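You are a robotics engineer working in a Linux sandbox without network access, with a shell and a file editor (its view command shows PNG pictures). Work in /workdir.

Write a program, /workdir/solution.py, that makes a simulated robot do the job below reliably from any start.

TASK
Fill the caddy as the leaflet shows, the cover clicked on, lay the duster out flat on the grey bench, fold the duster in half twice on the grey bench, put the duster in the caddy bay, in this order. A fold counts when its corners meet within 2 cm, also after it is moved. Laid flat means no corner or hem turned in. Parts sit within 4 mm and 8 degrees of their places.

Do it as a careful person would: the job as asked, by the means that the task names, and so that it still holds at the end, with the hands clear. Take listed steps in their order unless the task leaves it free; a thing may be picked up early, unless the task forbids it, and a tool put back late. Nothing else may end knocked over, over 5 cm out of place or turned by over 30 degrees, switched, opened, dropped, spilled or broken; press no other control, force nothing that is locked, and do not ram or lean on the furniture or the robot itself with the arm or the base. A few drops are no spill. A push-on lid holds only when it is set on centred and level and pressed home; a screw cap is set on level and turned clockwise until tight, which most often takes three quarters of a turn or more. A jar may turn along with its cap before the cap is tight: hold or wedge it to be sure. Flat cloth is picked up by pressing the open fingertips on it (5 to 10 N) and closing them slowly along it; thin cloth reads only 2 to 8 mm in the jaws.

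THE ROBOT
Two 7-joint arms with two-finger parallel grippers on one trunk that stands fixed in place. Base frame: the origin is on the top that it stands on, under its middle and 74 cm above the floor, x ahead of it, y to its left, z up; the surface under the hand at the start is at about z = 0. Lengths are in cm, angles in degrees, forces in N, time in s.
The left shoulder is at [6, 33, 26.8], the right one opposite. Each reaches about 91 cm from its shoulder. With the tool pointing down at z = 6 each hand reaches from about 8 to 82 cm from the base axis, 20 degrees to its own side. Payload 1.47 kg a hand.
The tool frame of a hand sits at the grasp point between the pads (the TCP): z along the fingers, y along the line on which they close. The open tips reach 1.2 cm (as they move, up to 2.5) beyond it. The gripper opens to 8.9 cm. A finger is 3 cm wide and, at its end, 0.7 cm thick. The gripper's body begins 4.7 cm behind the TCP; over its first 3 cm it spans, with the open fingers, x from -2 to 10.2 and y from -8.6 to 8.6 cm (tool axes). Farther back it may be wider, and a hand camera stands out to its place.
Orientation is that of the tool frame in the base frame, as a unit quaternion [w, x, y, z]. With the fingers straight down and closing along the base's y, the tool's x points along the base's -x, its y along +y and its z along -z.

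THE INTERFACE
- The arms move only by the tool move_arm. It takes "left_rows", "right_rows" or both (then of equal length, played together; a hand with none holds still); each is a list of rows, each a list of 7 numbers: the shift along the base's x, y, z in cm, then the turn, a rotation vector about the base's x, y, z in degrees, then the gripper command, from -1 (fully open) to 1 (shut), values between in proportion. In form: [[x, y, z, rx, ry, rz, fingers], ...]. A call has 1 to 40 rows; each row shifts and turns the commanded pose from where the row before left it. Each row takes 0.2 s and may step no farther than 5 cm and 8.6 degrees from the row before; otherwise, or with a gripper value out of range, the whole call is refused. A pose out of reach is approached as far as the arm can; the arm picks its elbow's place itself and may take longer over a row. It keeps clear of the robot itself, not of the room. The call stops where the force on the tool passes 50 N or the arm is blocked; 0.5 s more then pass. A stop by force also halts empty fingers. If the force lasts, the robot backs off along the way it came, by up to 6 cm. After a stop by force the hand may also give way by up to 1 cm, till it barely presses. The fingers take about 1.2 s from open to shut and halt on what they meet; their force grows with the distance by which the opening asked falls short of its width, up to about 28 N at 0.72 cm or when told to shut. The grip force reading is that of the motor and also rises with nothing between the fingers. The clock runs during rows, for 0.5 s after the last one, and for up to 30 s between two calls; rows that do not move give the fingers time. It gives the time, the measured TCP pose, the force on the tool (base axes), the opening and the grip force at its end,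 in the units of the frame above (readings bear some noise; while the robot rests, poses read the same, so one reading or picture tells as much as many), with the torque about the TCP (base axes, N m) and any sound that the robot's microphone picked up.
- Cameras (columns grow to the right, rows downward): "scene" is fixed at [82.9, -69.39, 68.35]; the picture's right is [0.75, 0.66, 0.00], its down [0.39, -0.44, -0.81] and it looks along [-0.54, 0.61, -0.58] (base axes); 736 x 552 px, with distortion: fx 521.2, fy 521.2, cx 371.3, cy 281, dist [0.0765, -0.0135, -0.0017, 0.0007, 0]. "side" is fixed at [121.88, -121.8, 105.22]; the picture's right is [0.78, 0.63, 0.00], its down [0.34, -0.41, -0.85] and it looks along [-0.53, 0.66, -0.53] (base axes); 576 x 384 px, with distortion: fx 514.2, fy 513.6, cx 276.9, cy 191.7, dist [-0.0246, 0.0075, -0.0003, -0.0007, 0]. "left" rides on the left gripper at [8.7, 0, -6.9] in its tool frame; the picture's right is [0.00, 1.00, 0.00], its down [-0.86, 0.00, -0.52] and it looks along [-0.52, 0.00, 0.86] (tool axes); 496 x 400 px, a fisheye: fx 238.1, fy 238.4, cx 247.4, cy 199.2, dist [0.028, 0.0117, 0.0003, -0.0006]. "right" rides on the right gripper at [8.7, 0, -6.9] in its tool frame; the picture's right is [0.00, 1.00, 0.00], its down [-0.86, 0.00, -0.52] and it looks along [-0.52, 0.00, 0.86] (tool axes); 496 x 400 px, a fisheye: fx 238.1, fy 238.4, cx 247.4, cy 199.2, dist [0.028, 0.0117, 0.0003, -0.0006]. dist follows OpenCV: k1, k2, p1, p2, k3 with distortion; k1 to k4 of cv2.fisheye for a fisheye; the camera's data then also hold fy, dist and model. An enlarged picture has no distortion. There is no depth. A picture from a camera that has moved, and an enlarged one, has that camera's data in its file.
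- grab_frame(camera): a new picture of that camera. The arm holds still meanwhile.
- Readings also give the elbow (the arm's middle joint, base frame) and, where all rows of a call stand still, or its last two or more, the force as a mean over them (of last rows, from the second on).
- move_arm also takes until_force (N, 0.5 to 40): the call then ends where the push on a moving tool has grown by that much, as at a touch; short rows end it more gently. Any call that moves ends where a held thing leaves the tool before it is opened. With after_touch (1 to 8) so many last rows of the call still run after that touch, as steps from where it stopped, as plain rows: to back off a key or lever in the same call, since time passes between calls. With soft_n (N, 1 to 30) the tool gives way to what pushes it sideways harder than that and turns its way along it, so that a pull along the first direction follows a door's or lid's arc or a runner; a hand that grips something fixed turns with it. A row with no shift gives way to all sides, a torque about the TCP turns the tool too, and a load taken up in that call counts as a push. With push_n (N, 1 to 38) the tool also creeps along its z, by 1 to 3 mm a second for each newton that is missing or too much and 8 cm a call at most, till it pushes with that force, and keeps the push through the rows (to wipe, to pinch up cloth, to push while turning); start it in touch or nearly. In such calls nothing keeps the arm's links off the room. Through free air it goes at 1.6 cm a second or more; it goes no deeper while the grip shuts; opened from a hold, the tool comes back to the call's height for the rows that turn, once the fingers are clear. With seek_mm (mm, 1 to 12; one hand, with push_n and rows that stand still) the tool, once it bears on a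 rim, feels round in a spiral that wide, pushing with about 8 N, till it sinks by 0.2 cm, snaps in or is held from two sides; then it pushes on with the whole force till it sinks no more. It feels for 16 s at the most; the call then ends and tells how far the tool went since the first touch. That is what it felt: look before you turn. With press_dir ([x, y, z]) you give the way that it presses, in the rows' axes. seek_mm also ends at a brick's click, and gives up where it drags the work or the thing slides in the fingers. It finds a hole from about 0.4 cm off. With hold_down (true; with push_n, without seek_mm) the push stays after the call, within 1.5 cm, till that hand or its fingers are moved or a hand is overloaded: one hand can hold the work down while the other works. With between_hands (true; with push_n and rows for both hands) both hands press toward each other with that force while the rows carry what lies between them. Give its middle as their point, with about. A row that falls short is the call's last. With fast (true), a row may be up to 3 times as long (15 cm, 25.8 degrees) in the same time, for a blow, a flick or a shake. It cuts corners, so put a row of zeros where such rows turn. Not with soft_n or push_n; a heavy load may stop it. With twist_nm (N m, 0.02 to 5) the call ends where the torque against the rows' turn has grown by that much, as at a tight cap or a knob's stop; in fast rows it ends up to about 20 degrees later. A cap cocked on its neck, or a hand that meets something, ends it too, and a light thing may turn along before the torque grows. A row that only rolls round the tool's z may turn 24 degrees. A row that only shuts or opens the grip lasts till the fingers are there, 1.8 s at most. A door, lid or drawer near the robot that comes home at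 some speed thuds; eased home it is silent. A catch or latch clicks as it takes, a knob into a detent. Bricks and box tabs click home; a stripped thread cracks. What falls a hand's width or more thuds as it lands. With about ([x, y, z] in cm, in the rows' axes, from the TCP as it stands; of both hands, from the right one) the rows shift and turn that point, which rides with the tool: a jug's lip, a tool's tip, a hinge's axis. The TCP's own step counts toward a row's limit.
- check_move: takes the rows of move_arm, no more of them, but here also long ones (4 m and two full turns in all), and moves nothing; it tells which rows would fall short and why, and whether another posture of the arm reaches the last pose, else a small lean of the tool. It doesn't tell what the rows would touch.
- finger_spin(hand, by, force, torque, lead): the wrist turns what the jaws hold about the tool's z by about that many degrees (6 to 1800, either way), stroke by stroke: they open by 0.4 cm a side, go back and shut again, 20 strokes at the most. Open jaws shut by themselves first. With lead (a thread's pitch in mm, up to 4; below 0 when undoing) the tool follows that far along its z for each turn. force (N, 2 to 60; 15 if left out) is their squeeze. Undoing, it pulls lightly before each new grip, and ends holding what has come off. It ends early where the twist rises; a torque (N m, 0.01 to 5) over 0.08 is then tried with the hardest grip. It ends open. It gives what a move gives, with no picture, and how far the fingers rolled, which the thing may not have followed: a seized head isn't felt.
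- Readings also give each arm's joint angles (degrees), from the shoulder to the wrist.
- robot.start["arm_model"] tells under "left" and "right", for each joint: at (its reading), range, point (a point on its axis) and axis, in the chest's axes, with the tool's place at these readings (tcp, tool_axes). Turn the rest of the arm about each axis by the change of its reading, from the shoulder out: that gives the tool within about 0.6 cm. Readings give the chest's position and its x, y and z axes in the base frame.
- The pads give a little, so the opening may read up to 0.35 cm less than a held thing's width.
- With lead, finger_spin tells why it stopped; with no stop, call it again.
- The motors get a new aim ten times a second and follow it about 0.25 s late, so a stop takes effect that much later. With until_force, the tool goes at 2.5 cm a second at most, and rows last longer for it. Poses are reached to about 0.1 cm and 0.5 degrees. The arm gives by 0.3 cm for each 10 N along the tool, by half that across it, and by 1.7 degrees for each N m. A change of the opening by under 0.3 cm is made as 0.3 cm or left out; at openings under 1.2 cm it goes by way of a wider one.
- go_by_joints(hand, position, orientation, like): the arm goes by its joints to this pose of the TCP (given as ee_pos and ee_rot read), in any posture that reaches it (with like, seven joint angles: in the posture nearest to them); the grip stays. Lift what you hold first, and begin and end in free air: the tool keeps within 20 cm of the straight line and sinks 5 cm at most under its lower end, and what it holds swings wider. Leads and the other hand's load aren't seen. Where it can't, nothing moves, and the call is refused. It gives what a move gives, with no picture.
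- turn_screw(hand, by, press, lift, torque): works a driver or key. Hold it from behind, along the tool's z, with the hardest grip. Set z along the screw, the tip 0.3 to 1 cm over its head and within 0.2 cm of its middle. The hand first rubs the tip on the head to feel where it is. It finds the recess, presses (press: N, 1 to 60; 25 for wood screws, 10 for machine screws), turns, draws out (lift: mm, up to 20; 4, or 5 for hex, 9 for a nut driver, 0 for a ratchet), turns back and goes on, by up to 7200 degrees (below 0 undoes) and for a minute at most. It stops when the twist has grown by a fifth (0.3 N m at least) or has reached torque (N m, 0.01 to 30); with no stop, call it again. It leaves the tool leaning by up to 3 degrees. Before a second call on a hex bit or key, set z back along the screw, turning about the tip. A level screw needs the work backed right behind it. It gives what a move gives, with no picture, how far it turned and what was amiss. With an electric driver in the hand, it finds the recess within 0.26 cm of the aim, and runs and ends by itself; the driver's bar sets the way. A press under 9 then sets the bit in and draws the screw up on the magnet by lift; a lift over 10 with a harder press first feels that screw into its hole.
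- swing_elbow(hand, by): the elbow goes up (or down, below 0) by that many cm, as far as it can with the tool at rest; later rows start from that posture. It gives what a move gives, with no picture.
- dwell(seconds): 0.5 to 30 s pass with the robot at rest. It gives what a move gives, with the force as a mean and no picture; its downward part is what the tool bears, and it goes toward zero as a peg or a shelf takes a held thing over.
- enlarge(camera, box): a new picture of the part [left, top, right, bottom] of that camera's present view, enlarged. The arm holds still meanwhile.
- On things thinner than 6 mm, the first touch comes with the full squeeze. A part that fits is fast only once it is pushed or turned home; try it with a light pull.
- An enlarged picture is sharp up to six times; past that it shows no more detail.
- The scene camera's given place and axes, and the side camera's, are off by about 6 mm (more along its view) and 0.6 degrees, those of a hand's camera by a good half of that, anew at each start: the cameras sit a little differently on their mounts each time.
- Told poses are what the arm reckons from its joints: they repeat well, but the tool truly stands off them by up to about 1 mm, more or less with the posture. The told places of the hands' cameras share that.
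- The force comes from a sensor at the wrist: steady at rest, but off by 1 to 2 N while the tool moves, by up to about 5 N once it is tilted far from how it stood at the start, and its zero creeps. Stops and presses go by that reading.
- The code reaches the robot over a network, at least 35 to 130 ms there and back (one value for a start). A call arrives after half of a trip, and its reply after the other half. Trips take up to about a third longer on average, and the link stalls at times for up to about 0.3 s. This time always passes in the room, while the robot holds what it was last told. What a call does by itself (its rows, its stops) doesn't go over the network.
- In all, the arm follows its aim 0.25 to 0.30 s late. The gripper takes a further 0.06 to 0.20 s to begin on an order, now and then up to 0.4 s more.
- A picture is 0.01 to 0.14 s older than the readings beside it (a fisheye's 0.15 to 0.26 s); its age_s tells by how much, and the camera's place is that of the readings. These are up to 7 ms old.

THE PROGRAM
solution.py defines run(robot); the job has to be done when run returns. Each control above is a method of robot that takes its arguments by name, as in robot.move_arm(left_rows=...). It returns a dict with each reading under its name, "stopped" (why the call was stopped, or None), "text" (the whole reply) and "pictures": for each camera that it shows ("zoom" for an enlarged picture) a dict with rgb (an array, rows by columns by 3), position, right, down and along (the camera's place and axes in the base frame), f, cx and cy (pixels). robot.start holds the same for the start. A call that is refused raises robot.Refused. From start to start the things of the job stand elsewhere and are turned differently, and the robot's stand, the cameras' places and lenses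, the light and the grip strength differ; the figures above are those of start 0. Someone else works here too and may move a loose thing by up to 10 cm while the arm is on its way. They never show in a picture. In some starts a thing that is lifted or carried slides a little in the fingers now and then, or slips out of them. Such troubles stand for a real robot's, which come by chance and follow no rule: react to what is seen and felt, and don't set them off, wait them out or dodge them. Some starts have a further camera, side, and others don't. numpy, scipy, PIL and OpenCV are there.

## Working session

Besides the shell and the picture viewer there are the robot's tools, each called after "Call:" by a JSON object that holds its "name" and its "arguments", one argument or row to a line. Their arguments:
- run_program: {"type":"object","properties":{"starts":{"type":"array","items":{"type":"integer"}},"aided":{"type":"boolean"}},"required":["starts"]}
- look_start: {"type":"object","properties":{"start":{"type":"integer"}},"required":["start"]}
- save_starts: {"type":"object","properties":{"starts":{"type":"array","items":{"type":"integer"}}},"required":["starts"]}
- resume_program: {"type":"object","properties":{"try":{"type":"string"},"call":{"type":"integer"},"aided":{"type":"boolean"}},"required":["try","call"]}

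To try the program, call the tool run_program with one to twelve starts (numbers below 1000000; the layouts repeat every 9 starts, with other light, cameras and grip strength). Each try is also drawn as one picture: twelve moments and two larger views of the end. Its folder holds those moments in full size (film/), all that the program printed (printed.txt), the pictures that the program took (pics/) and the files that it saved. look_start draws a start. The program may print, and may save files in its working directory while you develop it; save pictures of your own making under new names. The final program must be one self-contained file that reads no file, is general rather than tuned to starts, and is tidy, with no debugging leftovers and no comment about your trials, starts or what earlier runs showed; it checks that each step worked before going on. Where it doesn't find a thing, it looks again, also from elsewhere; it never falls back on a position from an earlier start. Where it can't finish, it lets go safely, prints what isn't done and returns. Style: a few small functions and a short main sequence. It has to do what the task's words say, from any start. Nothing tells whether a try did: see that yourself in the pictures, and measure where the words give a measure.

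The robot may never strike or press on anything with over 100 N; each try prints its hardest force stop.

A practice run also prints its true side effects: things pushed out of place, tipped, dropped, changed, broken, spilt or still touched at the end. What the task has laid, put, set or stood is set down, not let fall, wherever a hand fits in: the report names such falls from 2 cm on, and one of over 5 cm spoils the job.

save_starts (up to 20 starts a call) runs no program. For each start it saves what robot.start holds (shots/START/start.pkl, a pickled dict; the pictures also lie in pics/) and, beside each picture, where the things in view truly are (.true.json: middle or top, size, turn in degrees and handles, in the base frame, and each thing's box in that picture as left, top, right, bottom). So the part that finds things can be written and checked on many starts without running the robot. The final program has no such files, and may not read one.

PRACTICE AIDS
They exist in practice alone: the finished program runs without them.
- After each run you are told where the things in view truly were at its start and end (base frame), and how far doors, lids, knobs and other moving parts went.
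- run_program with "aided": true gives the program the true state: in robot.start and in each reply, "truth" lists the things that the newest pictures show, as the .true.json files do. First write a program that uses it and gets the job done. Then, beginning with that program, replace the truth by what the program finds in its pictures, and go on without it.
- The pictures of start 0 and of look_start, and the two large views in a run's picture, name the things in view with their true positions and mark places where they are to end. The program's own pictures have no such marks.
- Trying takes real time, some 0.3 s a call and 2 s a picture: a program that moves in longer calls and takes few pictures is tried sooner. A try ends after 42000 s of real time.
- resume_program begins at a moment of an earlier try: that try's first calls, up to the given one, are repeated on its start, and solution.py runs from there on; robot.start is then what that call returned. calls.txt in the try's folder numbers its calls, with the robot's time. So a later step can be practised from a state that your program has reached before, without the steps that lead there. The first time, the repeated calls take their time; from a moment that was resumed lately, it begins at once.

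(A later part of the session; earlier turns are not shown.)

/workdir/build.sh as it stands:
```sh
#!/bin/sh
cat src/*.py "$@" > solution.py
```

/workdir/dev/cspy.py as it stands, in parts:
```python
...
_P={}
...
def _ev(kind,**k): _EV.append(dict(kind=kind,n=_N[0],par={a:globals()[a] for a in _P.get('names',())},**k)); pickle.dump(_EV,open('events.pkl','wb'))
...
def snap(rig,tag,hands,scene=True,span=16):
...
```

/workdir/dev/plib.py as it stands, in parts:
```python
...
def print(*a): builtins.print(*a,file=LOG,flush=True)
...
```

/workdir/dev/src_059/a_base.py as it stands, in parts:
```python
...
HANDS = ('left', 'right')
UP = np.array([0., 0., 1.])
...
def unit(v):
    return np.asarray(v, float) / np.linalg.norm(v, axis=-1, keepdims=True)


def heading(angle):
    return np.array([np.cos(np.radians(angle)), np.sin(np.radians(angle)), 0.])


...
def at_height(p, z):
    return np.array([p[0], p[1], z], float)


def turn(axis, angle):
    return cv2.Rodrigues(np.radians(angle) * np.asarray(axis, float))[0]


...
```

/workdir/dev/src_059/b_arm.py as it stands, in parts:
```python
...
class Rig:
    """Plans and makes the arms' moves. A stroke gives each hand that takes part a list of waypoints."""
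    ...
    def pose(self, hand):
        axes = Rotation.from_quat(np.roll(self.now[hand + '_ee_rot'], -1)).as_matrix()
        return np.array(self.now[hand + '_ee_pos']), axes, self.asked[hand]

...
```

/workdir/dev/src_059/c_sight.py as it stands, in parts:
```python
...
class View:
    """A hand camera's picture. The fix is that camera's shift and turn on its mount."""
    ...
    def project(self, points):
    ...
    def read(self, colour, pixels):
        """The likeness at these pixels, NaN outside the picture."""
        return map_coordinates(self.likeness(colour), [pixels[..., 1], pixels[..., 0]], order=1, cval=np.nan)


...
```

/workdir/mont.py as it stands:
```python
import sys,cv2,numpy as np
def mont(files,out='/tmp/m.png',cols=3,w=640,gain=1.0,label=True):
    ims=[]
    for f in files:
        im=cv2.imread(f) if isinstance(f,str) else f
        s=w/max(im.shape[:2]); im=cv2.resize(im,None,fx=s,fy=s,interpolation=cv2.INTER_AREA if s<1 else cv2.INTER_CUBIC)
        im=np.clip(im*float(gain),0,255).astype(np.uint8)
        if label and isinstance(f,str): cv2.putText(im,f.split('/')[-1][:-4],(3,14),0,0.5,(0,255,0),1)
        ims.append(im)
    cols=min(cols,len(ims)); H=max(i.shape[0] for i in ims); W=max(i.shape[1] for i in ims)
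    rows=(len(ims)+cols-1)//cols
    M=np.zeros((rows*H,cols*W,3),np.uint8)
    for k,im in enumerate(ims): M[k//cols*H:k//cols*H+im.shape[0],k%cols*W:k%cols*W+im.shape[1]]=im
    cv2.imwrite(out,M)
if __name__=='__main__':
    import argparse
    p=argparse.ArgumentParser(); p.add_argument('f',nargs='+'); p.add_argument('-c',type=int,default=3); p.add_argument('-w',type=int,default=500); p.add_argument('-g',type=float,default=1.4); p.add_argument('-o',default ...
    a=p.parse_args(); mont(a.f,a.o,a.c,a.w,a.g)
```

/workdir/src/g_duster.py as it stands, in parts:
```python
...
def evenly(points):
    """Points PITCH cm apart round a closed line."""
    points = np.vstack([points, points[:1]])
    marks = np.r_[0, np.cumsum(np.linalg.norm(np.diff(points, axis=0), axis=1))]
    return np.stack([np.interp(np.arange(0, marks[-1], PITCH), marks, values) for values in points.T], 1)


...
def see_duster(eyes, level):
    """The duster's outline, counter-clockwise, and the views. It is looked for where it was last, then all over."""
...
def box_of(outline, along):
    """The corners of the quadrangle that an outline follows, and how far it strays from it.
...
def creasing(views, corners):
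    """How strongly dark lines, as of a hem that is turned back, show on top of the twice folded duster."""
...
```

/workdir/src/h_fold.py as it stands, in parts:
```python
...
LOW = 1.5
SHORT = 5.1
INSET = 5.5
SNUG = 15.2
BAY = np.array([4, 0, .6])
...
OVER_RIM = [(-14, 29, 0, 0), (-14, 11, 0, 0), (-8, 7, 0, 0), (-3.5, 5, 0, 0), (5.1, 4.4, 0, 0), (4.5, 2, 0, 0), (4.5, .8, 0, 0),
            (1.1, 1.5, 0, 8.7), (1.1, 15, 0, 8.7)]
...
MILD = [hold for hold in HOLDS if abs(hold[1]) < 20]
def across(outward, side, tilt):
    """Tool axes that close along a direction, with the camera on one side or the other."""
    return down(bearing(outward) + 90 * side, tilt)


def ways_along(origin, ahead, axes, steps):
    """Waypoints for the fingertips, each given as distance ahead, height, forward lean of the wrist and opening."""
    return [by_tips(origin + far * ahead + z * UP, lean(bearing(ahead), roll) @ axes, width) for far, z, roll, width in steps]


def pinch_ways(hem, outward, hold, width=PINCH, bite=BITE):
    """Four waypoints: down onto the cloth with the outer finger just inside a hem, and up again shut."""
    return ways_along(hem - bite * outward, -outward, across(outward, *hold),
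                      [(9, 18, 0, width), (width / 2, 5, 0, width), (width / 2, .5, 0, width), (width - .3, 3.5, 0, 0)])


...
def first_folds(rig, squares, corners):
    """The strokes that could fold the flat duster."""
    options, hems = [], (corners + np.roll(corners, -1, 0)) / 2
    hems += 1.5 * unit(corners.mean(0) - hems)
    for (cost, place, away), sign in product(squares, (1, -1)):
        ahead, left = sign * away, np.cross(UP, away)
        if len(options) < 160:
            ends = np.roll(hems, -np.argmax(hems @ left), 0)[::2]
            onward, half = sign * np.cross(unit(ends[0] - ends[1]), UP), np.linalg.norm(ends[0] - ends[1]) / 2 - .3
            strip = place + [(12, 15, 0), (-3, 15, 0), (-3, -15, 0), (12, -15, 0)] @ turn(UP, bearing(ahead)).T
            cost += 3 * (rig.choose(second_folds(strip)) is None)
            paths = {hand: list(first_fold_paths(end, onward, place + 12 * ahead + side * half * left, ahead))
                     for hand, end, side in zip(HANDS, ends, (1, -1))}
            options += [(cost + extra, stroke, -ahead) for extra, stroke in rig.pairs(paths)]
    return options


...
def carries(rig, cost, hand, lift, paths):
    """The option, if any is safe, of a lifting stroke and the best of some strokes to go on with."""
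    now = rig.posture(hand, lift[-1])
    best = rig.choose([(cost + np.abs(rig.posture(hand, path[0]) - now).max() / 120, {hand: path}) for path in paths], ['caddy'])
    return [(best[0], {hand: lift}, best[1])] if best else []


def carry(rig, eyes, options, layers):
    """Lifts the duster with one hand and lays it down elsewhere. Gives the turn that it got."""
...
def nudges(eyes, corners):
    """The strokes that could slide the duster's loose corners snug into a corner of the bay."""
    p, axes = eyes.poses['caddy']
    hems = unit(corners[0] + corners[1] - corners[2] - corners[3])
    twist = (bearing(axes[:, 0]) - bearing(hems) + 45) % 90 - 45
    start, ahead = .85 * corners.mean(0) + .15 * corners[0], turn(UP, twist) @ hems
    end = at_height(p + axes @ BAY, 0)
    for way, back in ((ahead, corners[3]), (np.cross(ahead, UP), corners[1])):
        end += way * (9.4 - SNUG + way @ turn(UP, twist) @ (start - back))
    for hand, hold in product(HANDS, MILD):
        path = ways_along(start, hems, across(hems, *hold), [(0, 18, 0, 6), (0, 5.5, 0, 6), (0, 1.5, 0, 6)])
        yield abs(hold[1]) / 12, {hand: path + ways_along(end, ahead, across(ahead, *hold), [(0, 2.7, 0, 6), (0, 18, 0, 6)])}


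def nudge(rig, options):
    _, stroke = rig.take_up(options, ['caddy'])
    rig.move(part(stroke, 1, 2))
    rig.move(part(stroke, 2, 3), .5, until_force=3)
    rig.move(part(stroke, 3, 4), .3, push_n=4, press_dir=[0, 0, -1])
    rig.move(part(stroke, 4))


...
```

```bash
cd /workdir && cat dev/vload.py; cat > /tmp/x.py <<'EOF'
exec(open('/workdir/dev/vload.py').read())
ims=[]
for d in ['177','179','181','183']:
  D=pickle.load(open('/workdir/runs/062_start'+d+'/views.pkl','rb')); I=[i for i,v in enumerate(D) if 'outline' in v]
  for i in (I[-4],I[-1]):
   c=np.mean([t for t in D[i]['truth'] if t['name']=='duster'][0]['own_corners'],0)
   for v in D[i-2:i+1]:
    V=View(v['pic'],v['hand'],v['fix']); p=V.project(c).astype(int); r=70
    im=np.clip(V.rgb[max(p[1]-r,0):p[1]+r,max(p[0]-r,0):p[0]+r,::-1]*(125/np.median(V.rgb)),0,255).astype(np.uint8); ims.append(cv2.resize(im,(240,240),interpolation=cv2.INTER_CUBIC))
print(V.rgb.shape)
mont(ims,cols=6,w=240)
EOF
python3 /tmp/x.py
```

```text
import pickle,glob,sys,time
sys.path.insert(0,'/workdir')
from mont import mont
for f in sorted(glob.glob('/workdir/src/*.py')): exec(open(f).read())
np.set_printoptions(precision=2,suppress=True,linewidth=200)
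def data():
    for f in sorted(glob.glob('/workdir/runs/036*/views.pkl')): yield f.split('/')[-2][-2:],pickle.load(open(f,'rb'))
(496, 496, 3)
```

View /tmp/m.png

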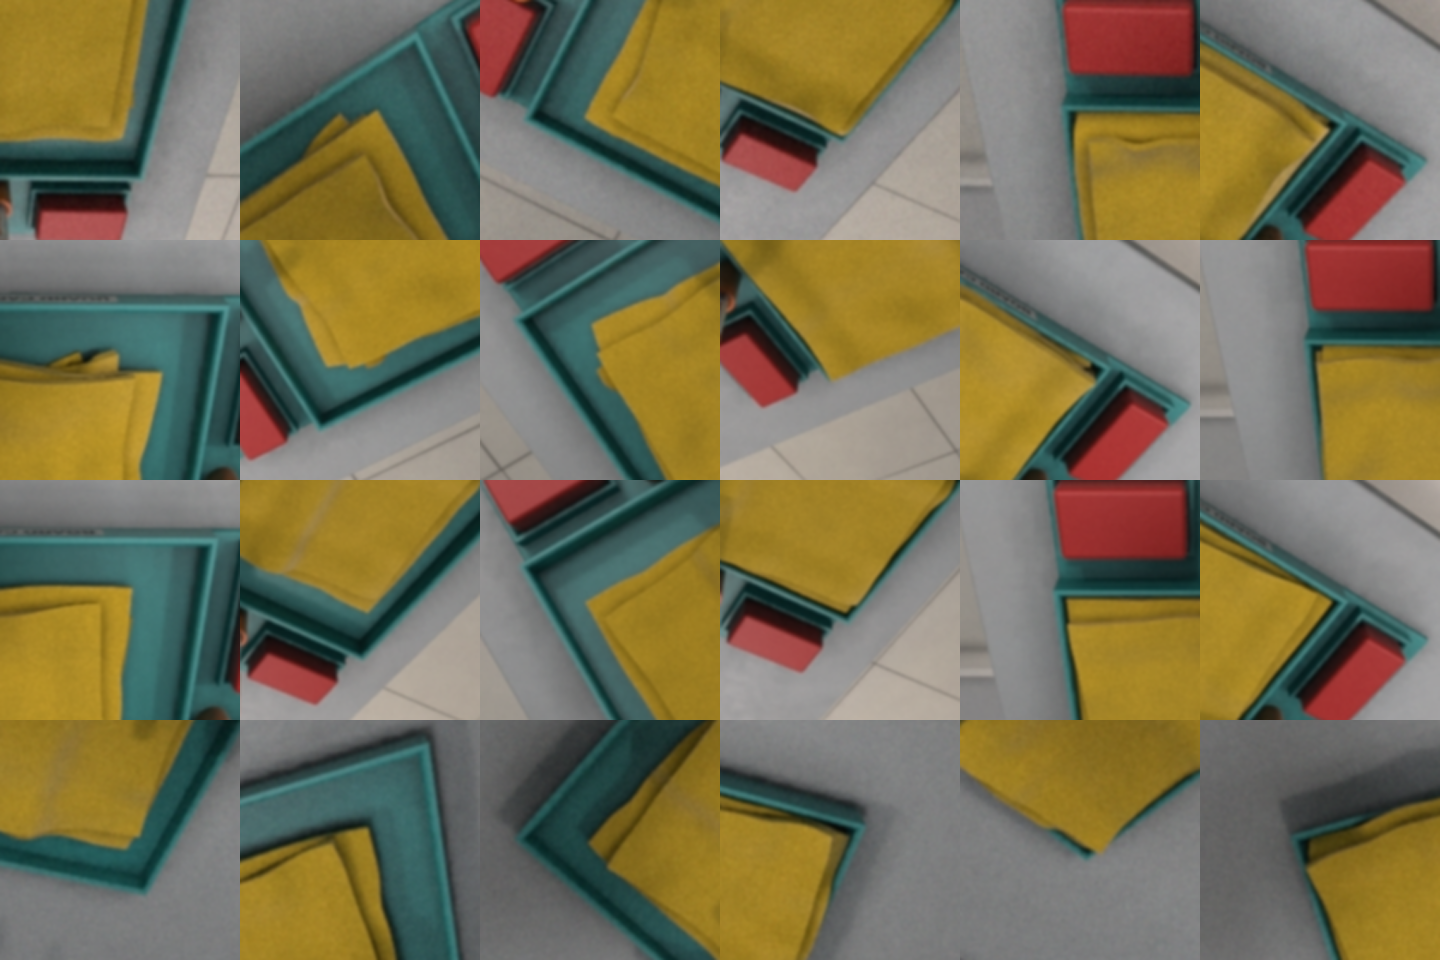

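```bash
cd /workdir && cat > dev/ev7.py <<'EOF'
# carries: MAX before -> after, by variant
import sys,glob,pickle,numpy as np,collections
R=collections.defaultdict(list)
mx=lambda T:np.linalg.norm(np.array(T['own_corners'])[:,None,:2]-np.array(T['own_corners'])[:,:2],axis=2).max()
for d in sorted(sum((glob.glob('runs/'+g) for g in sys.argv[1:]),[])):
    try: E=pickle.load(open(d+'/events.pkl','rb'))
    except Exception: continue
    for i,e in enumerate(E):
        if e['kind']=='pinch' and e['layers']==4 and e['truth']:
            see=next((x for x in E[i:] if x['kind']=='see'),None); pre=[x for x in E[:i] if x['kind']=='see']
            if see and see['truth'] and pre: R[d[5:8]+str([*e['par'].values()])].append('%.1f>%.1f%s'%(mx(pre[-1]['truth']),mx(see['truth']),'' if see['truth']['lies_open']>.235 else '(o%.2f)'%see['truth']['lies_open']))
for k,v in R.items(): print(k,*v)
EOF
python3 dev/ev7.py '05*' '06*'
```

```text
050[2.3, 6, 'air'] 1.7>1.7 5.4>2.9 2.9>2.8 1.6>4.1 1.4>2.3 1.9>1.7 0.7>0.8(o0.23) 0.8>1.8(o0.22) 1.4>1.5(o0.23) 1.5>1.5(o0.23)
050[2.3, 3, 'air'] 1.7>1.7(o0.21) 3.2>3.6 1.7>1.8 2.8>2.7(o0.21) 3.0>1.6 2.1>2.2 2.2>1.3(o0.23) 0.8>1.0(o0.22) 1.3>1.8(o0.23) 5.6>3.9(o0.21)
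050[1.5, 3, 'press'] 0.9>3.2 3.1>1.7 3.9>1.9 1.0>0.7(o0.23) 1.3>1.4
050[1.5, 6, 'press'] 3.2>3.2 1.8>1.4(o0.23) 1.4>3.0 1.2>2.1(o0.22) 1.0>1.3(o0.22) 1.9>1.7 2.3>1.9(o0.23) 1.3>1.6
051[] 0.9>5.6
055[] 1.2>1.2 1.2>1.1 0.8>3.3(o0.22) 2.2>1.7 1.7>2.0 1.7>1.6 1.6>2.3 3.4>3.1 3.1>2.8(o0.22) 0.8>1.1 1.1>1.9 2.9>2.4 2.4>2.5 1.1>2.0 2.0>4.2(o0.21) 0.9>1.1 1.1>0.9 1.3>4.5(o0.22)
056['A'] 1.5>5.4(o0.19) 2.7>2.6 2.0>3.0(o0.23) 1.3>7.9(o0.23) 0.9>2.8 1.5>5.3(o0.19) 4.9>12.1(o0.21)
056['B'] 5.4>1.7(o0.19) 2.6>2.2(o0.21) 5.5>4.8 3.0>1.9(o0.20) 7.9>6.5(o0.21) 2.8>1.4(o0.20) 1.2>1.6(o0.22) 5.3>3.3(o0.19) 1.1>1.9(o0.20) 2.1>1.6
056['C'] 1.7>4.0(o0.19) 2.2>2.5(o0.23) 1.9>2.5(o0.22) 1.3>1.3 1.4>0.9(o0.21) 3.3>9.3(o0.20) 1.9>4.9(o0.19)
057['B3'] 1.5>1.7(o0.22) 1.6>1.7(o0.20) 0.9>3.5(o0.21) 1.4>1.8(o0.21) 1.4>1.5(o0.22) 1.1>1.8(o0.22) 1.4>1.4(o0.23) 1.6>1.5(o0.22) 1.5>1.8
057['B1'] 1.7>1.6(o0.22) 1.4>1.6 3.5>4.2(o0.19) 1.8>1.3(o0.21) 1.5>1.6(o0.21) 1.8>1.2(o0.21) 1.4>0.8(o0.22) 1.5>1.7(o0.19) 1.6>1.9 4.6>3.8(o0.23)
057['B2'] 1.6>1.6(o0.22) 1.6>1.6 4.2>9.7 9.7>9.2 1.3>1.8(o0.22) 1.6>7.4(o0.20) 1.2>6.2(o0.18) 0.8>1.3(o0.21) 1.7>1.4(o0.18) 1.9>1.5
058[''] 3.0>3.5 3.5>3.4 1.9>2.2(o0.20) 2.2>2.9(o0.19) 2.4>2.8 2.8>2.4 2.1>2.5(o0.23) 2.5>3.0 3.7>3.5(o0.22) 3.5>2.3(o0.23) 2.2>2.6(o0.23) 2.6>2.8(o0.22) 1.8>1.7(o0.21) 1.7>2.0(o0.20) 2.0>1.8(o0.21) 1.8>1.5(o0.20) 9.2>8.9 1.9>1.9(o0.22) 1.9>3.1(o0.21)
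059[''] 2.2>2.4 2.4>2.3 1.7>2.0 2.0>1.9 1.7>1.8 1.8>2.0 1.5>1.8 1.8>1.9 1.6>2.2 2.2>2.5 2.1>2.6 2.6>3.7 1.8>2.3 2.3>2.4 1.7>2.4 2.4>1.9 2.1>2.7 2.7>3.0 1.9>2.2 2.2>2.4
060['i3.0'] 4.2>2.1 2.1>2.0 1.9>2.1 1.9>5.0 1.5>1.6 2.9>3.2
060['i4.2'] 2.3>1.9 3.4>1.6 1.5>1.6 1.4>1.9
061['i6.4'] 2.2>3.2 2.6>3.1 2.7>3.2 2.5>2.7 2.2>2.5 1.9>2.0 1.4>2.8 2.1>2.0 3.3>3.8 1.3>1.7 2.4>2.5 1.6>1.9 2.1>2.5 1.3>1.6 1.8>2.1
061['i4.2'] 1.9>2.3 2.6>3.2 1.3>2.6 3.0>3.0 1.8>3.0 1.3>1.7 1.4>2.1 1.9>2.6 1.1>2.7 1.6>1.9 1.6>1.8
062[''] 1.9>2.2 2.2>1.9 2.1>5.0 1.9>1.8 1.9>2.4 1.7>1.7 1.4>2.8 2.2>2.1 1.7>2.4 2.3>2.4 1.9>2.5 2.2>2.7
```

```bash
cd /workdir && python3 dev/ev4.py '055*' '056*' '057*' '058*' '059*' | sed -E 's/  CA.*//; s/3D.*//' | grep F2
```

```text
100 A 0.5,0.5 F1 -0.6, 1.1  1.2, 1.8  F2 -0.5, 1.1|  0.0, 0.6| -0.6, 0.5| MAX 1.2 
101 B 0.9,0.5 F1 -0.5, 0.4 -0.0, 1.5  F2 -0.6, 0.5| -0.1, 0.0| -0.1,-0.0| MAX 0.8 
102 B 0.4,0.4 F1 -1.0, 0.3 -0.1, 1.5  F2 -0.9, 0.2| -0.0,-0.1| -1.1,-7.8| MAX 8.0 
103 A 0.6,0.6 F1 -1.0, 1.3  0.6, 1.8  F2 -0.9, 1.4| -0.4, 2.2| -0.6, 1.4| MAX 2.2 
104 A 0.4,0.6 F1  1.2, 0.2  0.1, 1.8  F2  1.2, 0.2|  0.7, 0.4|  1.5,-0.8| MAX 1.7 
93 B 0.5,0.5 F1 -2.6,-0.2 -3.3, 0.5  F2 -2.7,-0.3| -3.4,-0.3| -0.3,-1.2| MAX 3.4 
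94 A 0.5,0.4 F1  0.7, 0.4  0.9, 1.2  F2  0.6, 0.4|  0.6, 0.3| -0.1, 0.1| MAX 0.8 
95 A 0.6,0.4 F1 -2.8, 1.2 -0.2, 2.7  F2 -2.7, 1.1| -1.4, 0.1| -0.3, 0.2| MAX 2.9 
96 B 0.5,0.5 F1 -0.5, 0.5  0.0, 1.5  F2 -0.5, 0.4| -0.4,-0.5| -0.1,-0.6| MAX 1.1 
97 A 0.5,0.4 F1  0.6, 0.4  1.5, 1.9  F2  0.5, 0.5|  0.6, 0.4| -0.3, 0.2| MAX 0.9 
99 A 0.5,0.6 F1 -0.6, 0.3 -0.8, 1.4  F2 -0.6, 0.3| -1.1, 0.6| -0.1, 0.1| MAX 1.3 
106 V2 B 0.5,0.5 F1 -1.6, 0.6 -0.2, 0.5  F2 V2 -1.4, 0.6| -0.8, 0.5| -0.4,-0.4| MAX 1.5 
107 V0 A 0.7,0.6 F1 -1.1, 0.3 -1.4, 0.6  F2 V0 -1.2, 0.2| -2.4, 1.2| -0.4,-0.1| MAX 2.7 
108 V2 A 0.5,0.6 F1 -3.5, 0.4 -4.0, 0.8  F2 V2 -2.3, 0.8| -5.5,-0.5| -0.1,-1.2| MAX 5.5 
109 V0 B 0.4,0.5 F1 -2.5, 0.8  0.0, 0.9  F2 V0 -1.9, 0.6| -0.6, 0.0| -0.4,-0.3| MAX 2.0 
110 V2 B 0.5,0.5 F1 -0.5, 0.1  1.0, 0.6  F2 V2 -0.6, 0.3| -0.6, 1.0| -1.3,-0.1| MAX 1.3 
111 V2 B 0.4,0.5 F1 -0.6, 0.3  0.1, 1.1  F2 V2 -0.6, 0.1| -0.8, 0.5| -0.4, 0.1| MAX 0.9 
112 V0 B 0.4,0.4 F1 -0.7, 0.6 -0.4, 0.8  F2 V0 -0.7, 0.4| -0.7, 0.6| -0.1,-0.4| MAX 1.2 
113 V2 B 0.5,0.5 F1 -0.5, 0.3 -2.5, 0.4  F2 V2 -0.5, 0.2| -1.5, 0.1| -1.2,-0.3| MAX 1.5 
114 V2 B 0.6,0.6 F1 -1.1, 0.4 -0.1, 0.8  F2 V2 -1.0, 0.5| -0.6, 0.8| -0.1,-0.1| MAX 1.1 
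115 V0 A 0.5,0.5 F1 -0.5, 0.1 -0.6, 0.2  F2 V0 -0.5, 0.0| -1.0, 1.5| -0.0,-0.3| MAX 2.1 
117  A 0.6,0.6 F1 -0.1, 0.8 -0.1, 1.0  F2   0.1, 0.8| -0.1, 0.9|  0.1,-0.6| MAX 1.5 
118  A 0.5,0.5 F1 -0.8, 1.2  0.2, 2.2  F2  -0.6, 1.3|  0.2, 0.9| -1.2, 0.8| MAX 1.4 
120  B 0.4,0.5 F1 -1.2, 0.1 -0.3, 0.7  F2  -0.5, 0.1| -0.3, 0.0|  0.1,-0.6| MAX 0.9 
121  A 0.4,0.5 F1 -0.0, 0.7 -0.6, 1.0  F2   0.1, 0.5| -0.2, 0.9|  0.0,-0.4| MAX 1.4 
122  A 0.5,0.6 F1  0.5, 0.5 -0.7, 1.1  F2   0.5, 0.5|  0.4, 0.6|  0.7,-0.8| MAX 1.4 
123  A 0.6,0.6 F1  0.0, 0.2 -3.4, 1.0  F2   0.2, 0.4| -0.8, 0.4| -0.0,-0.4| MAX 1.1 
124  A 0.5,0.7 F1 -1.5, 0.8 -0.6, 1.4  F2  -1.1, 0.9| -0.5, 0.8| -0.5, 0.2| MAX 1.4 
125  B 0.4,0.4 F1 -3.2, 1.0 -3.4, 1.1  F2  -2.0, 0.7| -0.3, 0.4| -2.5,-7.5| MAX 8.2 
126  A 0.5,0.4 F1  1.8,-1.7 -2.6, 0.9  F2   2.0,-1.8| -4.3, 0.7| -0.9,-7.5| MAX 8.9 
127  A 0.5,0.5 F1 -0.1, 1.4  0.8, 1.2  F2  -0.1, 1.4| -0.6, 1.5| -0.9, 0.5| MAX 1.6 
128  B 0.4,0.4 F1 -1.1, 0.3 -3.2, 0.8  F2  -0.8, 0.3| -4.6, 0.3| -1.3,-0.8| MAX 4.6 
130  A 0.4,0.4 F1  2.6, 0.5  1.9, 1.7  F2   2.6, 0.6|  2.9, 0.6|  0.9,-0.8| MAX 3.0 
131  B 0.4,0.5 F1  0.7,-0.3 -2.1, 0.9  F2   0.9,-0.2| -0.1,-0.5| -0.8,-1.1| MAX 1.9 
132  A 0.4,0.4 F1  1.2, 0.6 -0.8, 1.5  F2   1.3, 0.6|  2.3, 0.6|  0.6,-0.7| MAX 2.4 
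133  B 0.5,0.7 F1  1.2,-0.0  1.3, 1.2  F2   1.6, 0.6|  1.1, 0.4| -0.4,-0.1| MAX 2.1 
134  A 0.4,0.4 F1  0.8, 0.5 -1.5, 1.5  F2   0.8, 0.7| -1.9, 1.7|  0.3,-1.2| MAX 3.7 
135  B 0.4,0.7 F1  1.9, 0.1  0.9, 0.6  F2   2.1, 0.2|  1.3, 0.4|  0.1,-0.6| MAX 2.2 
136  A 0.4,0.4 F1  0.5, 0.5 -1.1, 1.6  F2   0.9, 0.7|  1.3, 0.8| -0.1,-0.3| MAX 1.8 
137  B 0.5,0.5 F1  1.0, 0.3 -1.3, 0.8  F2   1.1, 0.3|  1.8,-0.2| -0.2,-0.2| MAX 2.0 
138  A 0.5,0.7 F1  8.8, 1.4  0.5, 0.8  F2   8.6, 1.8|  9.2, 0.8|  7.5,-0.2| MAX 9.2 
139  A 0.5,0.5 F1  1.2, 0.5 -3.0, 0.7  F2   1.3, 0.6| -0.4, 2.9|  0.0, 0.2| MAX 2.9 
140  A 0.5,0.5 F1  1.0, 0.7 -2.6, 1.4  F2   1.0, 1.0|  0.3,-0.7| -0.8,-7.2| MAX 8.4 
142  A 0.5,0.5 F1  0.6, 0.5  1.2, 0.5  F2   0.6, 0.4|  0.4, 1.2| -0.2,-0.9| MAX 2.2 
143  A 0.5,0.5 F1  0.2, 0.2  0.9, 0.5  F2   0.2, 0.2| -0.1, 0.9| -0.4,-0.8| MAX 1.7 
144  A 0.5,0.5 F1  0.2, 0.5  1.2, 0.5  F2   0.2, 0.5|  0.3, 0.8| -0.4,-0.8| MAX 1.7 
145  A 0.5,0.5 F1  0.2, 0.5  1.0, 0.5  F2   0.3, 0.5|  0.3, 0.5| -0.3,-0.9| MAX 1.5 
147  B 0.4,0.4 F1  0.6,-0.2  0.7, 0.0  F2   0.6,-0.3| -0.0, 0.4| -0.1,-1.1| MAX 1.6 
148  B 0.4,0.4 F1  1.1,-0.5  0.9,-0.7  F2   1.1,-0.6|  0.3, 1.2| -0.0,-0.9| MAX 2.1 
149  B 0.5,0.4 F1  0.7,-0.1  0.6,-0.1  F2   0.7,-0.1| -0.2, 1.0| -0.3,-0.8| MAX 1.8 
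150  A 0.4,0.4 F1  0.6, 0.6  1.2, 0.6  F2   0.6, 0.6|  0.2, 1.1| -0.3,-0.5| MAX 1.7 
151  B 0.5,0.5 F1  1.3,-0.5  0.3,-0.5  F2   1.3,-0.6|  0.6, 0.7|  0.8,-1.4| MAX 2.1 
152  B 0.5,0.4 F1  0.7,-0.4  0.7,-0.3  F2   0.8,-0.3|  0.4, 1.1|  0.3,-0.8| MAX 1.9 
```

```bash
cd /workdir
cat > /tmp/x.py <<'EOF'
exec(open('/workdir/dev/vload.py').read())
for d in sorted(glob.glob('/workdir/runs/062*')):
    E=pickle.load(open(d+'/events.pkl','rb')); S=[e for e in E if e['kind']=='see'][-5:]
    print(d[-3:],end=' ')
    for e in S[:2]:
        o=e['outline']; o=evenly(o[ConvexHull(o[:,:2]).vertices]); c=np.array(e['truth']['own_corners'])
        B,_=box_of(o,heading(0)); B=np.roll(B,-np.argmin(np.linalg.norm(B-c.mean(0),axis=1)),0)
        u=unit(B[0]+B[1]-B[2]-B[3]); v=np.cross(u,UP)
        print('| size',np.linalg.norm(B-np.roll(B,-1,0),axis=1).round(1),'front u %.1f v %.1f'%(((c-B[0])@u).max(),((c-B[0])@v).max()),end=' ')
    print()
EOF
python3 /tmp/x.py; cat src/d_things.py | head -40
```

```text
177 | size [15.9 15.4 14.6 14.6] front u 0.6 v -0.1 | size [15.7 14.9 14.1 15. ] front u 0.3 v -0.0 
178 | size [16.2 15.1 15.  14.8] front u 0.7 v 0.0 | size [15.8 14.8 14.2 14.8] front u 0.1 v -0.2 
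179 | size [15.3 15.2 15.1 14.4] front u 0.2 v 1.0 | size [16.5 14.6 14.4 15.2] front u 0.1 v -0.1 
180 | size [16.  15.2 15.  14.8] front u 0.3 v 0.2 | size [15.6 15.  14.3 14.4] front u 0.2 v 0.2 
181 | size [15.6 15.  14.6 15.1] front u 0.2 v 0.1 | size [14.8 15.  14.2 14.9] front u -0.3 v 0.2 
182 | size [15.5 15.  15.  15.1] front u -0.0 v 0.1 | size [15.8 14.9 15.1 14.7] front u -0.0 v -0.1 
183 | size [15.6 15.  14.6 15. ] front u -0.0 v -0.1 | size [15.6 15.3 14.8 14. ] front u -0.1 v -0.1 
184 | size [15.  15.4 15.5 14.5] front u 0.7 v 1.1 | size [15.6 15.  14.5 14.8] front u 0.0 v -0.0 
185 | size [15.9 15.  14.4 14.5] front u 0.5 v -0.3 | size [15.2 14.9 14.3 14.8] front u 0.1 v 0.0 
186 | size [15.8 15.2 14.4 15.1] front u 0.0 v -0.0 | size [15.5 14.6 13.7 15. ] front u -0.1 v 0.0 
187 | size [16.  15.2 14.8 14.6] front u 0.5 v 0.2 | size [15.8 14.9 13.6 14.9] front u -0.1 v 0.0 
188 | size [15.6 15.2 14.8 14.8] front u 0.5 v 0.3 | size [16.3 15.  14.5 14.1] front u 0.2 v -0.0 

# ---------------------------------------------------------------- things

def marker(colour):
    """The cap, and as much of the barrel as shows above a socket."""
    return [barrel(colour, (.68, 7.4), (.68, 11.1), (.5, 11.25)), barrel('white', (.66, 3.4), (.66, 7.4))]


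# Each thing stands on its frame's origin, and is looked for by its first piece.
SHAPES = {
    'caddy': [block('teal', 28.05, 20.05, 0, .6), block('teal', 20.1, 20.1, 0, 2.55, x=4.05),
              barrel('teal', (2.42, .6), (2.42, 3.9), x=-10, y=6.85),
              barrel('orange', (1.1, .6), (1.1, 4.05), x=-8, y=1.2)],
    'board': [block('wood', 8.4, 2.9, .9, 3.75, x=4.3, y=5), block('green', 20, 20, .2, .9)],
    'bottle': [barrel('blue', (1.87, 0), (1.87, 8.25), (1.3, 8.55)), barrel('white', (1.1, 8.55), (1.1, 9.8), (.67, 11.4))],
    'cover': [barrel('white', (1.45, 3.3), (1.45, 3.35))],
    'black marker': marker('dark'),
    'orange marker': marker('orange'),
    'eraser': [block('red', 6.9, 3.55, .7, 3.15), block('felt', 6.9, 3.5, 0, .7)],
}
# The ways in which a thing can lie besides upright, as turns about its x and y.
TUMBLES = {'bottle': [(0, 90)], 'black marker': [(0, 90)], 'orange marker': [(0, 90)],
           'eraser': [(90, 0), (180, 0), (0, 90)]}
# The score from which a fit counts.
SURE = {'caddy': .55, 'board': .45, 'bottle': .5, 'cover': .82, 'black marker': .53, 'orange marker': .53, 'eraser': .47}
FLAT = (3, 3, .01, .01, .01, 20)
LEVEL = (2, 2, 2, .01, .01, 20)
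FREE = (2, 2, 2, 20, 20, 20)


def find(views, name, around, radius):
    """The pose of a thing that best fits the views, and its score."""
    pieces, best = SHAPES[name], (None, 0)
    spans = np.geomspace(max(np.ptp(piece.points) for piece in pieces) / 4 + .3, .2, 7)
    fixed = name in ('caddy', 'board')
    heights = pieces[0].middle[2:] if fixed else np.arange(.7, 13)
    for place, long_way in islice(spots(views, pieces[0], around, radius, heights), 12 if pieces[0].colour == 'dark' else 5):
        for tumble, yaw, loose in product([(0, 0)] + TUMBLES.get(name, []), (long_way, long_way + 180),
                                          [FLAT] if fixed else [LEVEL, FREE]):
            axes = turn(UP, yaw) @ turn((*tumble, 0), 1)
```

```bash
cd /workdir && python3 - <<'EOF'
s=open('src/h_fold.py').read()
s=s.replace("SHORT = 5.1","SHORT = 4.8").replace("SNUG = 15.2","SNUG = 1.3")
s=s.replace("""    end = at_height(p + axes @ BAY, 0)
    for way, back in ((ahead, corners[3]), (np.cross(ahead, UP), corners[1])):
        end += way * (9.4 - SNUG + way @ turn(UP, twist) @ (start - back))
""","""    end = at_height(p + axes @ BAY, 0) + (9.4 + SNUG) * (ahead + np.cross(ahead, UP)) + turn(UP, twist) @ (start - corners[0])
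""").replace(".85 * corners.mean(0) + .15 * corners[0]","corners.mean(0)")
open('src/h_fold.py','w').write(s)
EOF
cat > dev/s16.py <<'EOF'

# ---- study: carries at the free corner, jog, slide back
_S=dict(n=0,tag=None); _P['names']=('VAR',); VAR=''
def _hash(): return int(abs(_RIG[0].robot.start['pictures']['scene']['position'][0])*100)
_play=Rig.play
def play(s,rows,**how):
    r=_play(s,rows,**how); hands=list(rows)
    if _S['tag'] and s.pose(hands[0])[0][2]<14: snap(s,_S['tag'],hands)
    return r
Rig.play=play
def shelvings(rig, eyes, corners):
    p, axes = eyes.poses['caddy']
    along=unit(corners[1]-corners[0])
    if VAR=='A': hem,outward,bite,at,quarters=corners[0]+4.5*along,np.cross(along,UP),1.7,(-.3,-1.8,0),(90,180,270)
    else: hem,outward,bite,at,quarters=corners[0],turn(UP,-45)@np.cross(along,UP),3.2,(1.4,0,0),(135,225)
    frames = [axes @ turn(UP, quarter) for quarter in quarters]
    for hand, hold in product(HANDS, MILD):
        lift = pinch_ways(hem, outward, hold, 8.5, bite)
        lift += ways_along(hem, -outward, lift[0][1], [(13, 11, 0, 0), (13, 29, 0, 0)])
        yield from carries(rig, abs(hold[1]) / 12, hand, lift, [
            ways_along(p + axes @ BAY + frame @ at, frame[:, 0], across(frame[:, 0], *hold), OVER_RIM) for frame in frames])
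def _box(eyes,folds):
    o,views=see_duster(eyes,1.8); c=box_of(evenly(o[ConvexHull(o[:,:2]).vertices]),folds[0])[0]
    return c,creasing(views,c)
_tend=tend_duster
def tend_duster(rig,eyes,folds):
    global SNUG,VAR
    _S['n']+=1
    if _S['n']>12 and not folds or _S['n']>18: return True
    if len(folds)<2: return _tend(rig,eyes,folds)
    c,cr=_box(eyes,folds)
    if 'todo' not in _S:
        if cr>.08: return _tend(rig,eyes,folds)
        _S['todo']=['A',1.3,-1.2,'E'] if _hash()%5<3 else ['E',1.3,-1.2,'A']
    if not _S['todo']: return True
    x=_S['todo'].pop(0); VAR=x if isinstance(x,str) else 'j%.1f'%x
    if VAR==x:
        _S['tag']='c%d%s'%(len(_S['todo']),x)
        try: folds[0]=carry(rig,eyes,shelvings(rig,eyes,c),4)@folds[0]
        finally: _S['tag']=None
    else:
        SNUG=x; nudge(rig,nudges(eyes,c)); _ev('lay',r=np.eye(3),stroke={'left':0})
EOF
./build.sh && cat dev/dry9.py | head -40
```

```text
import os; os.makedirs('/tmp/w',exist_ok=True); os.chdir('/tmp/w')
exec(open('/workdir/dev/mock.py').read())
for f in ('spy','cspy','s15'): exec(open('/workdir/dev/%s.py'%f).read())
print=builtins.print
_RIG.clear(); rig,eyes,T=filled(0); eyes.trailed=np.zeros(3)
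st=rig.robot.start
class M(Mock):
    def grab_frame(s,camera): return dict(s.now,pictures=st['pictures'],text='')
    def enlarge(s,camera,box): print('box',camera,box) if min(box)<0 else 0; return dict(s.now,pictures={'zoom':st['pictures'][camera]},text='')
rig.robot=_Robot(M(st)); poses=eyes.poses; eyes=Eyes(rig); eyes.poses=poses
L=lanes(eyes); c,p,a=L[0]
print(fold_once(rig,eyes,square(p,a,29.6,29.6)))
rig.robot._r.hold=.9; print(fold_again(rig,square(p+7*a,a,15,30)))
rig.robot._r.hold=2
C=square(p+7*a-7.4*np.cross(UP,a),a,14.8,14.8)
for k in range(3): carry(rig,eyes,shelvings(rig,eyes,C),4)
open_out(rig,eyes,evenly(C),C[0],True)
C=square(p,a,29.6,29.6); open_out(rig,eyes,evenly(C),C[0],False)
print(len(_SN),[s[0] for s in _SN if s[2]=='scene'])
p,ax=eyes.poses['caddy']; C=square(at_height(p+ax@BAY,0),heading(3),14.8,14.8); C=box_of(evenly(C),heading(0))[0]; o=list(nudges(eyes,C)); print(C,[w[0] for w in o[0][1]['left']]); nudge(rig,o)
```

```bash
cd /workdir && sed -i "s/'s15'/'s16'/; s/for k in range(3): carry/for VAR in 'AE': _S['tag']=VAR; carry/" dev/dry9.py && python3 dev/dry9.py 2>&1 | tail -12 && ./build.sh dev/spy.py dev/cspy.py dev/s16.py
```

```text
[-1.  0. -0.]
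[-0. -1.  0.]
97 ['A', 'A', 'A', 'A', 'A', 'A', 'A', 'A', 'A', 'A', 'A', 'E', 'E', 'E', 'E', 'E', 'E', 'E', 'E', 'E', 'E', 'E', 'E', 'E', 'E', 'E', 'E', 'E', 'E', 'E', 'E', 'E', 'E', 'E', 'E', 'E', 'E', 'E', 'E', 'E', 'E', 'E']
[[45.38 32.    0.  ]
 [44.6  46.78  0.  ]
 [29.82 46.    0.  ]
 [30.6  31.22  0.  ]] [array([37.6 , 39.  , 20.08]), array([37.6 , 39.  ,  7.58]), array([37.6 , 39.  ,  3.58]), array([40.9 , 35.7 ,  4.78]), array([40.9 , 35.7 , 20.08])]
```

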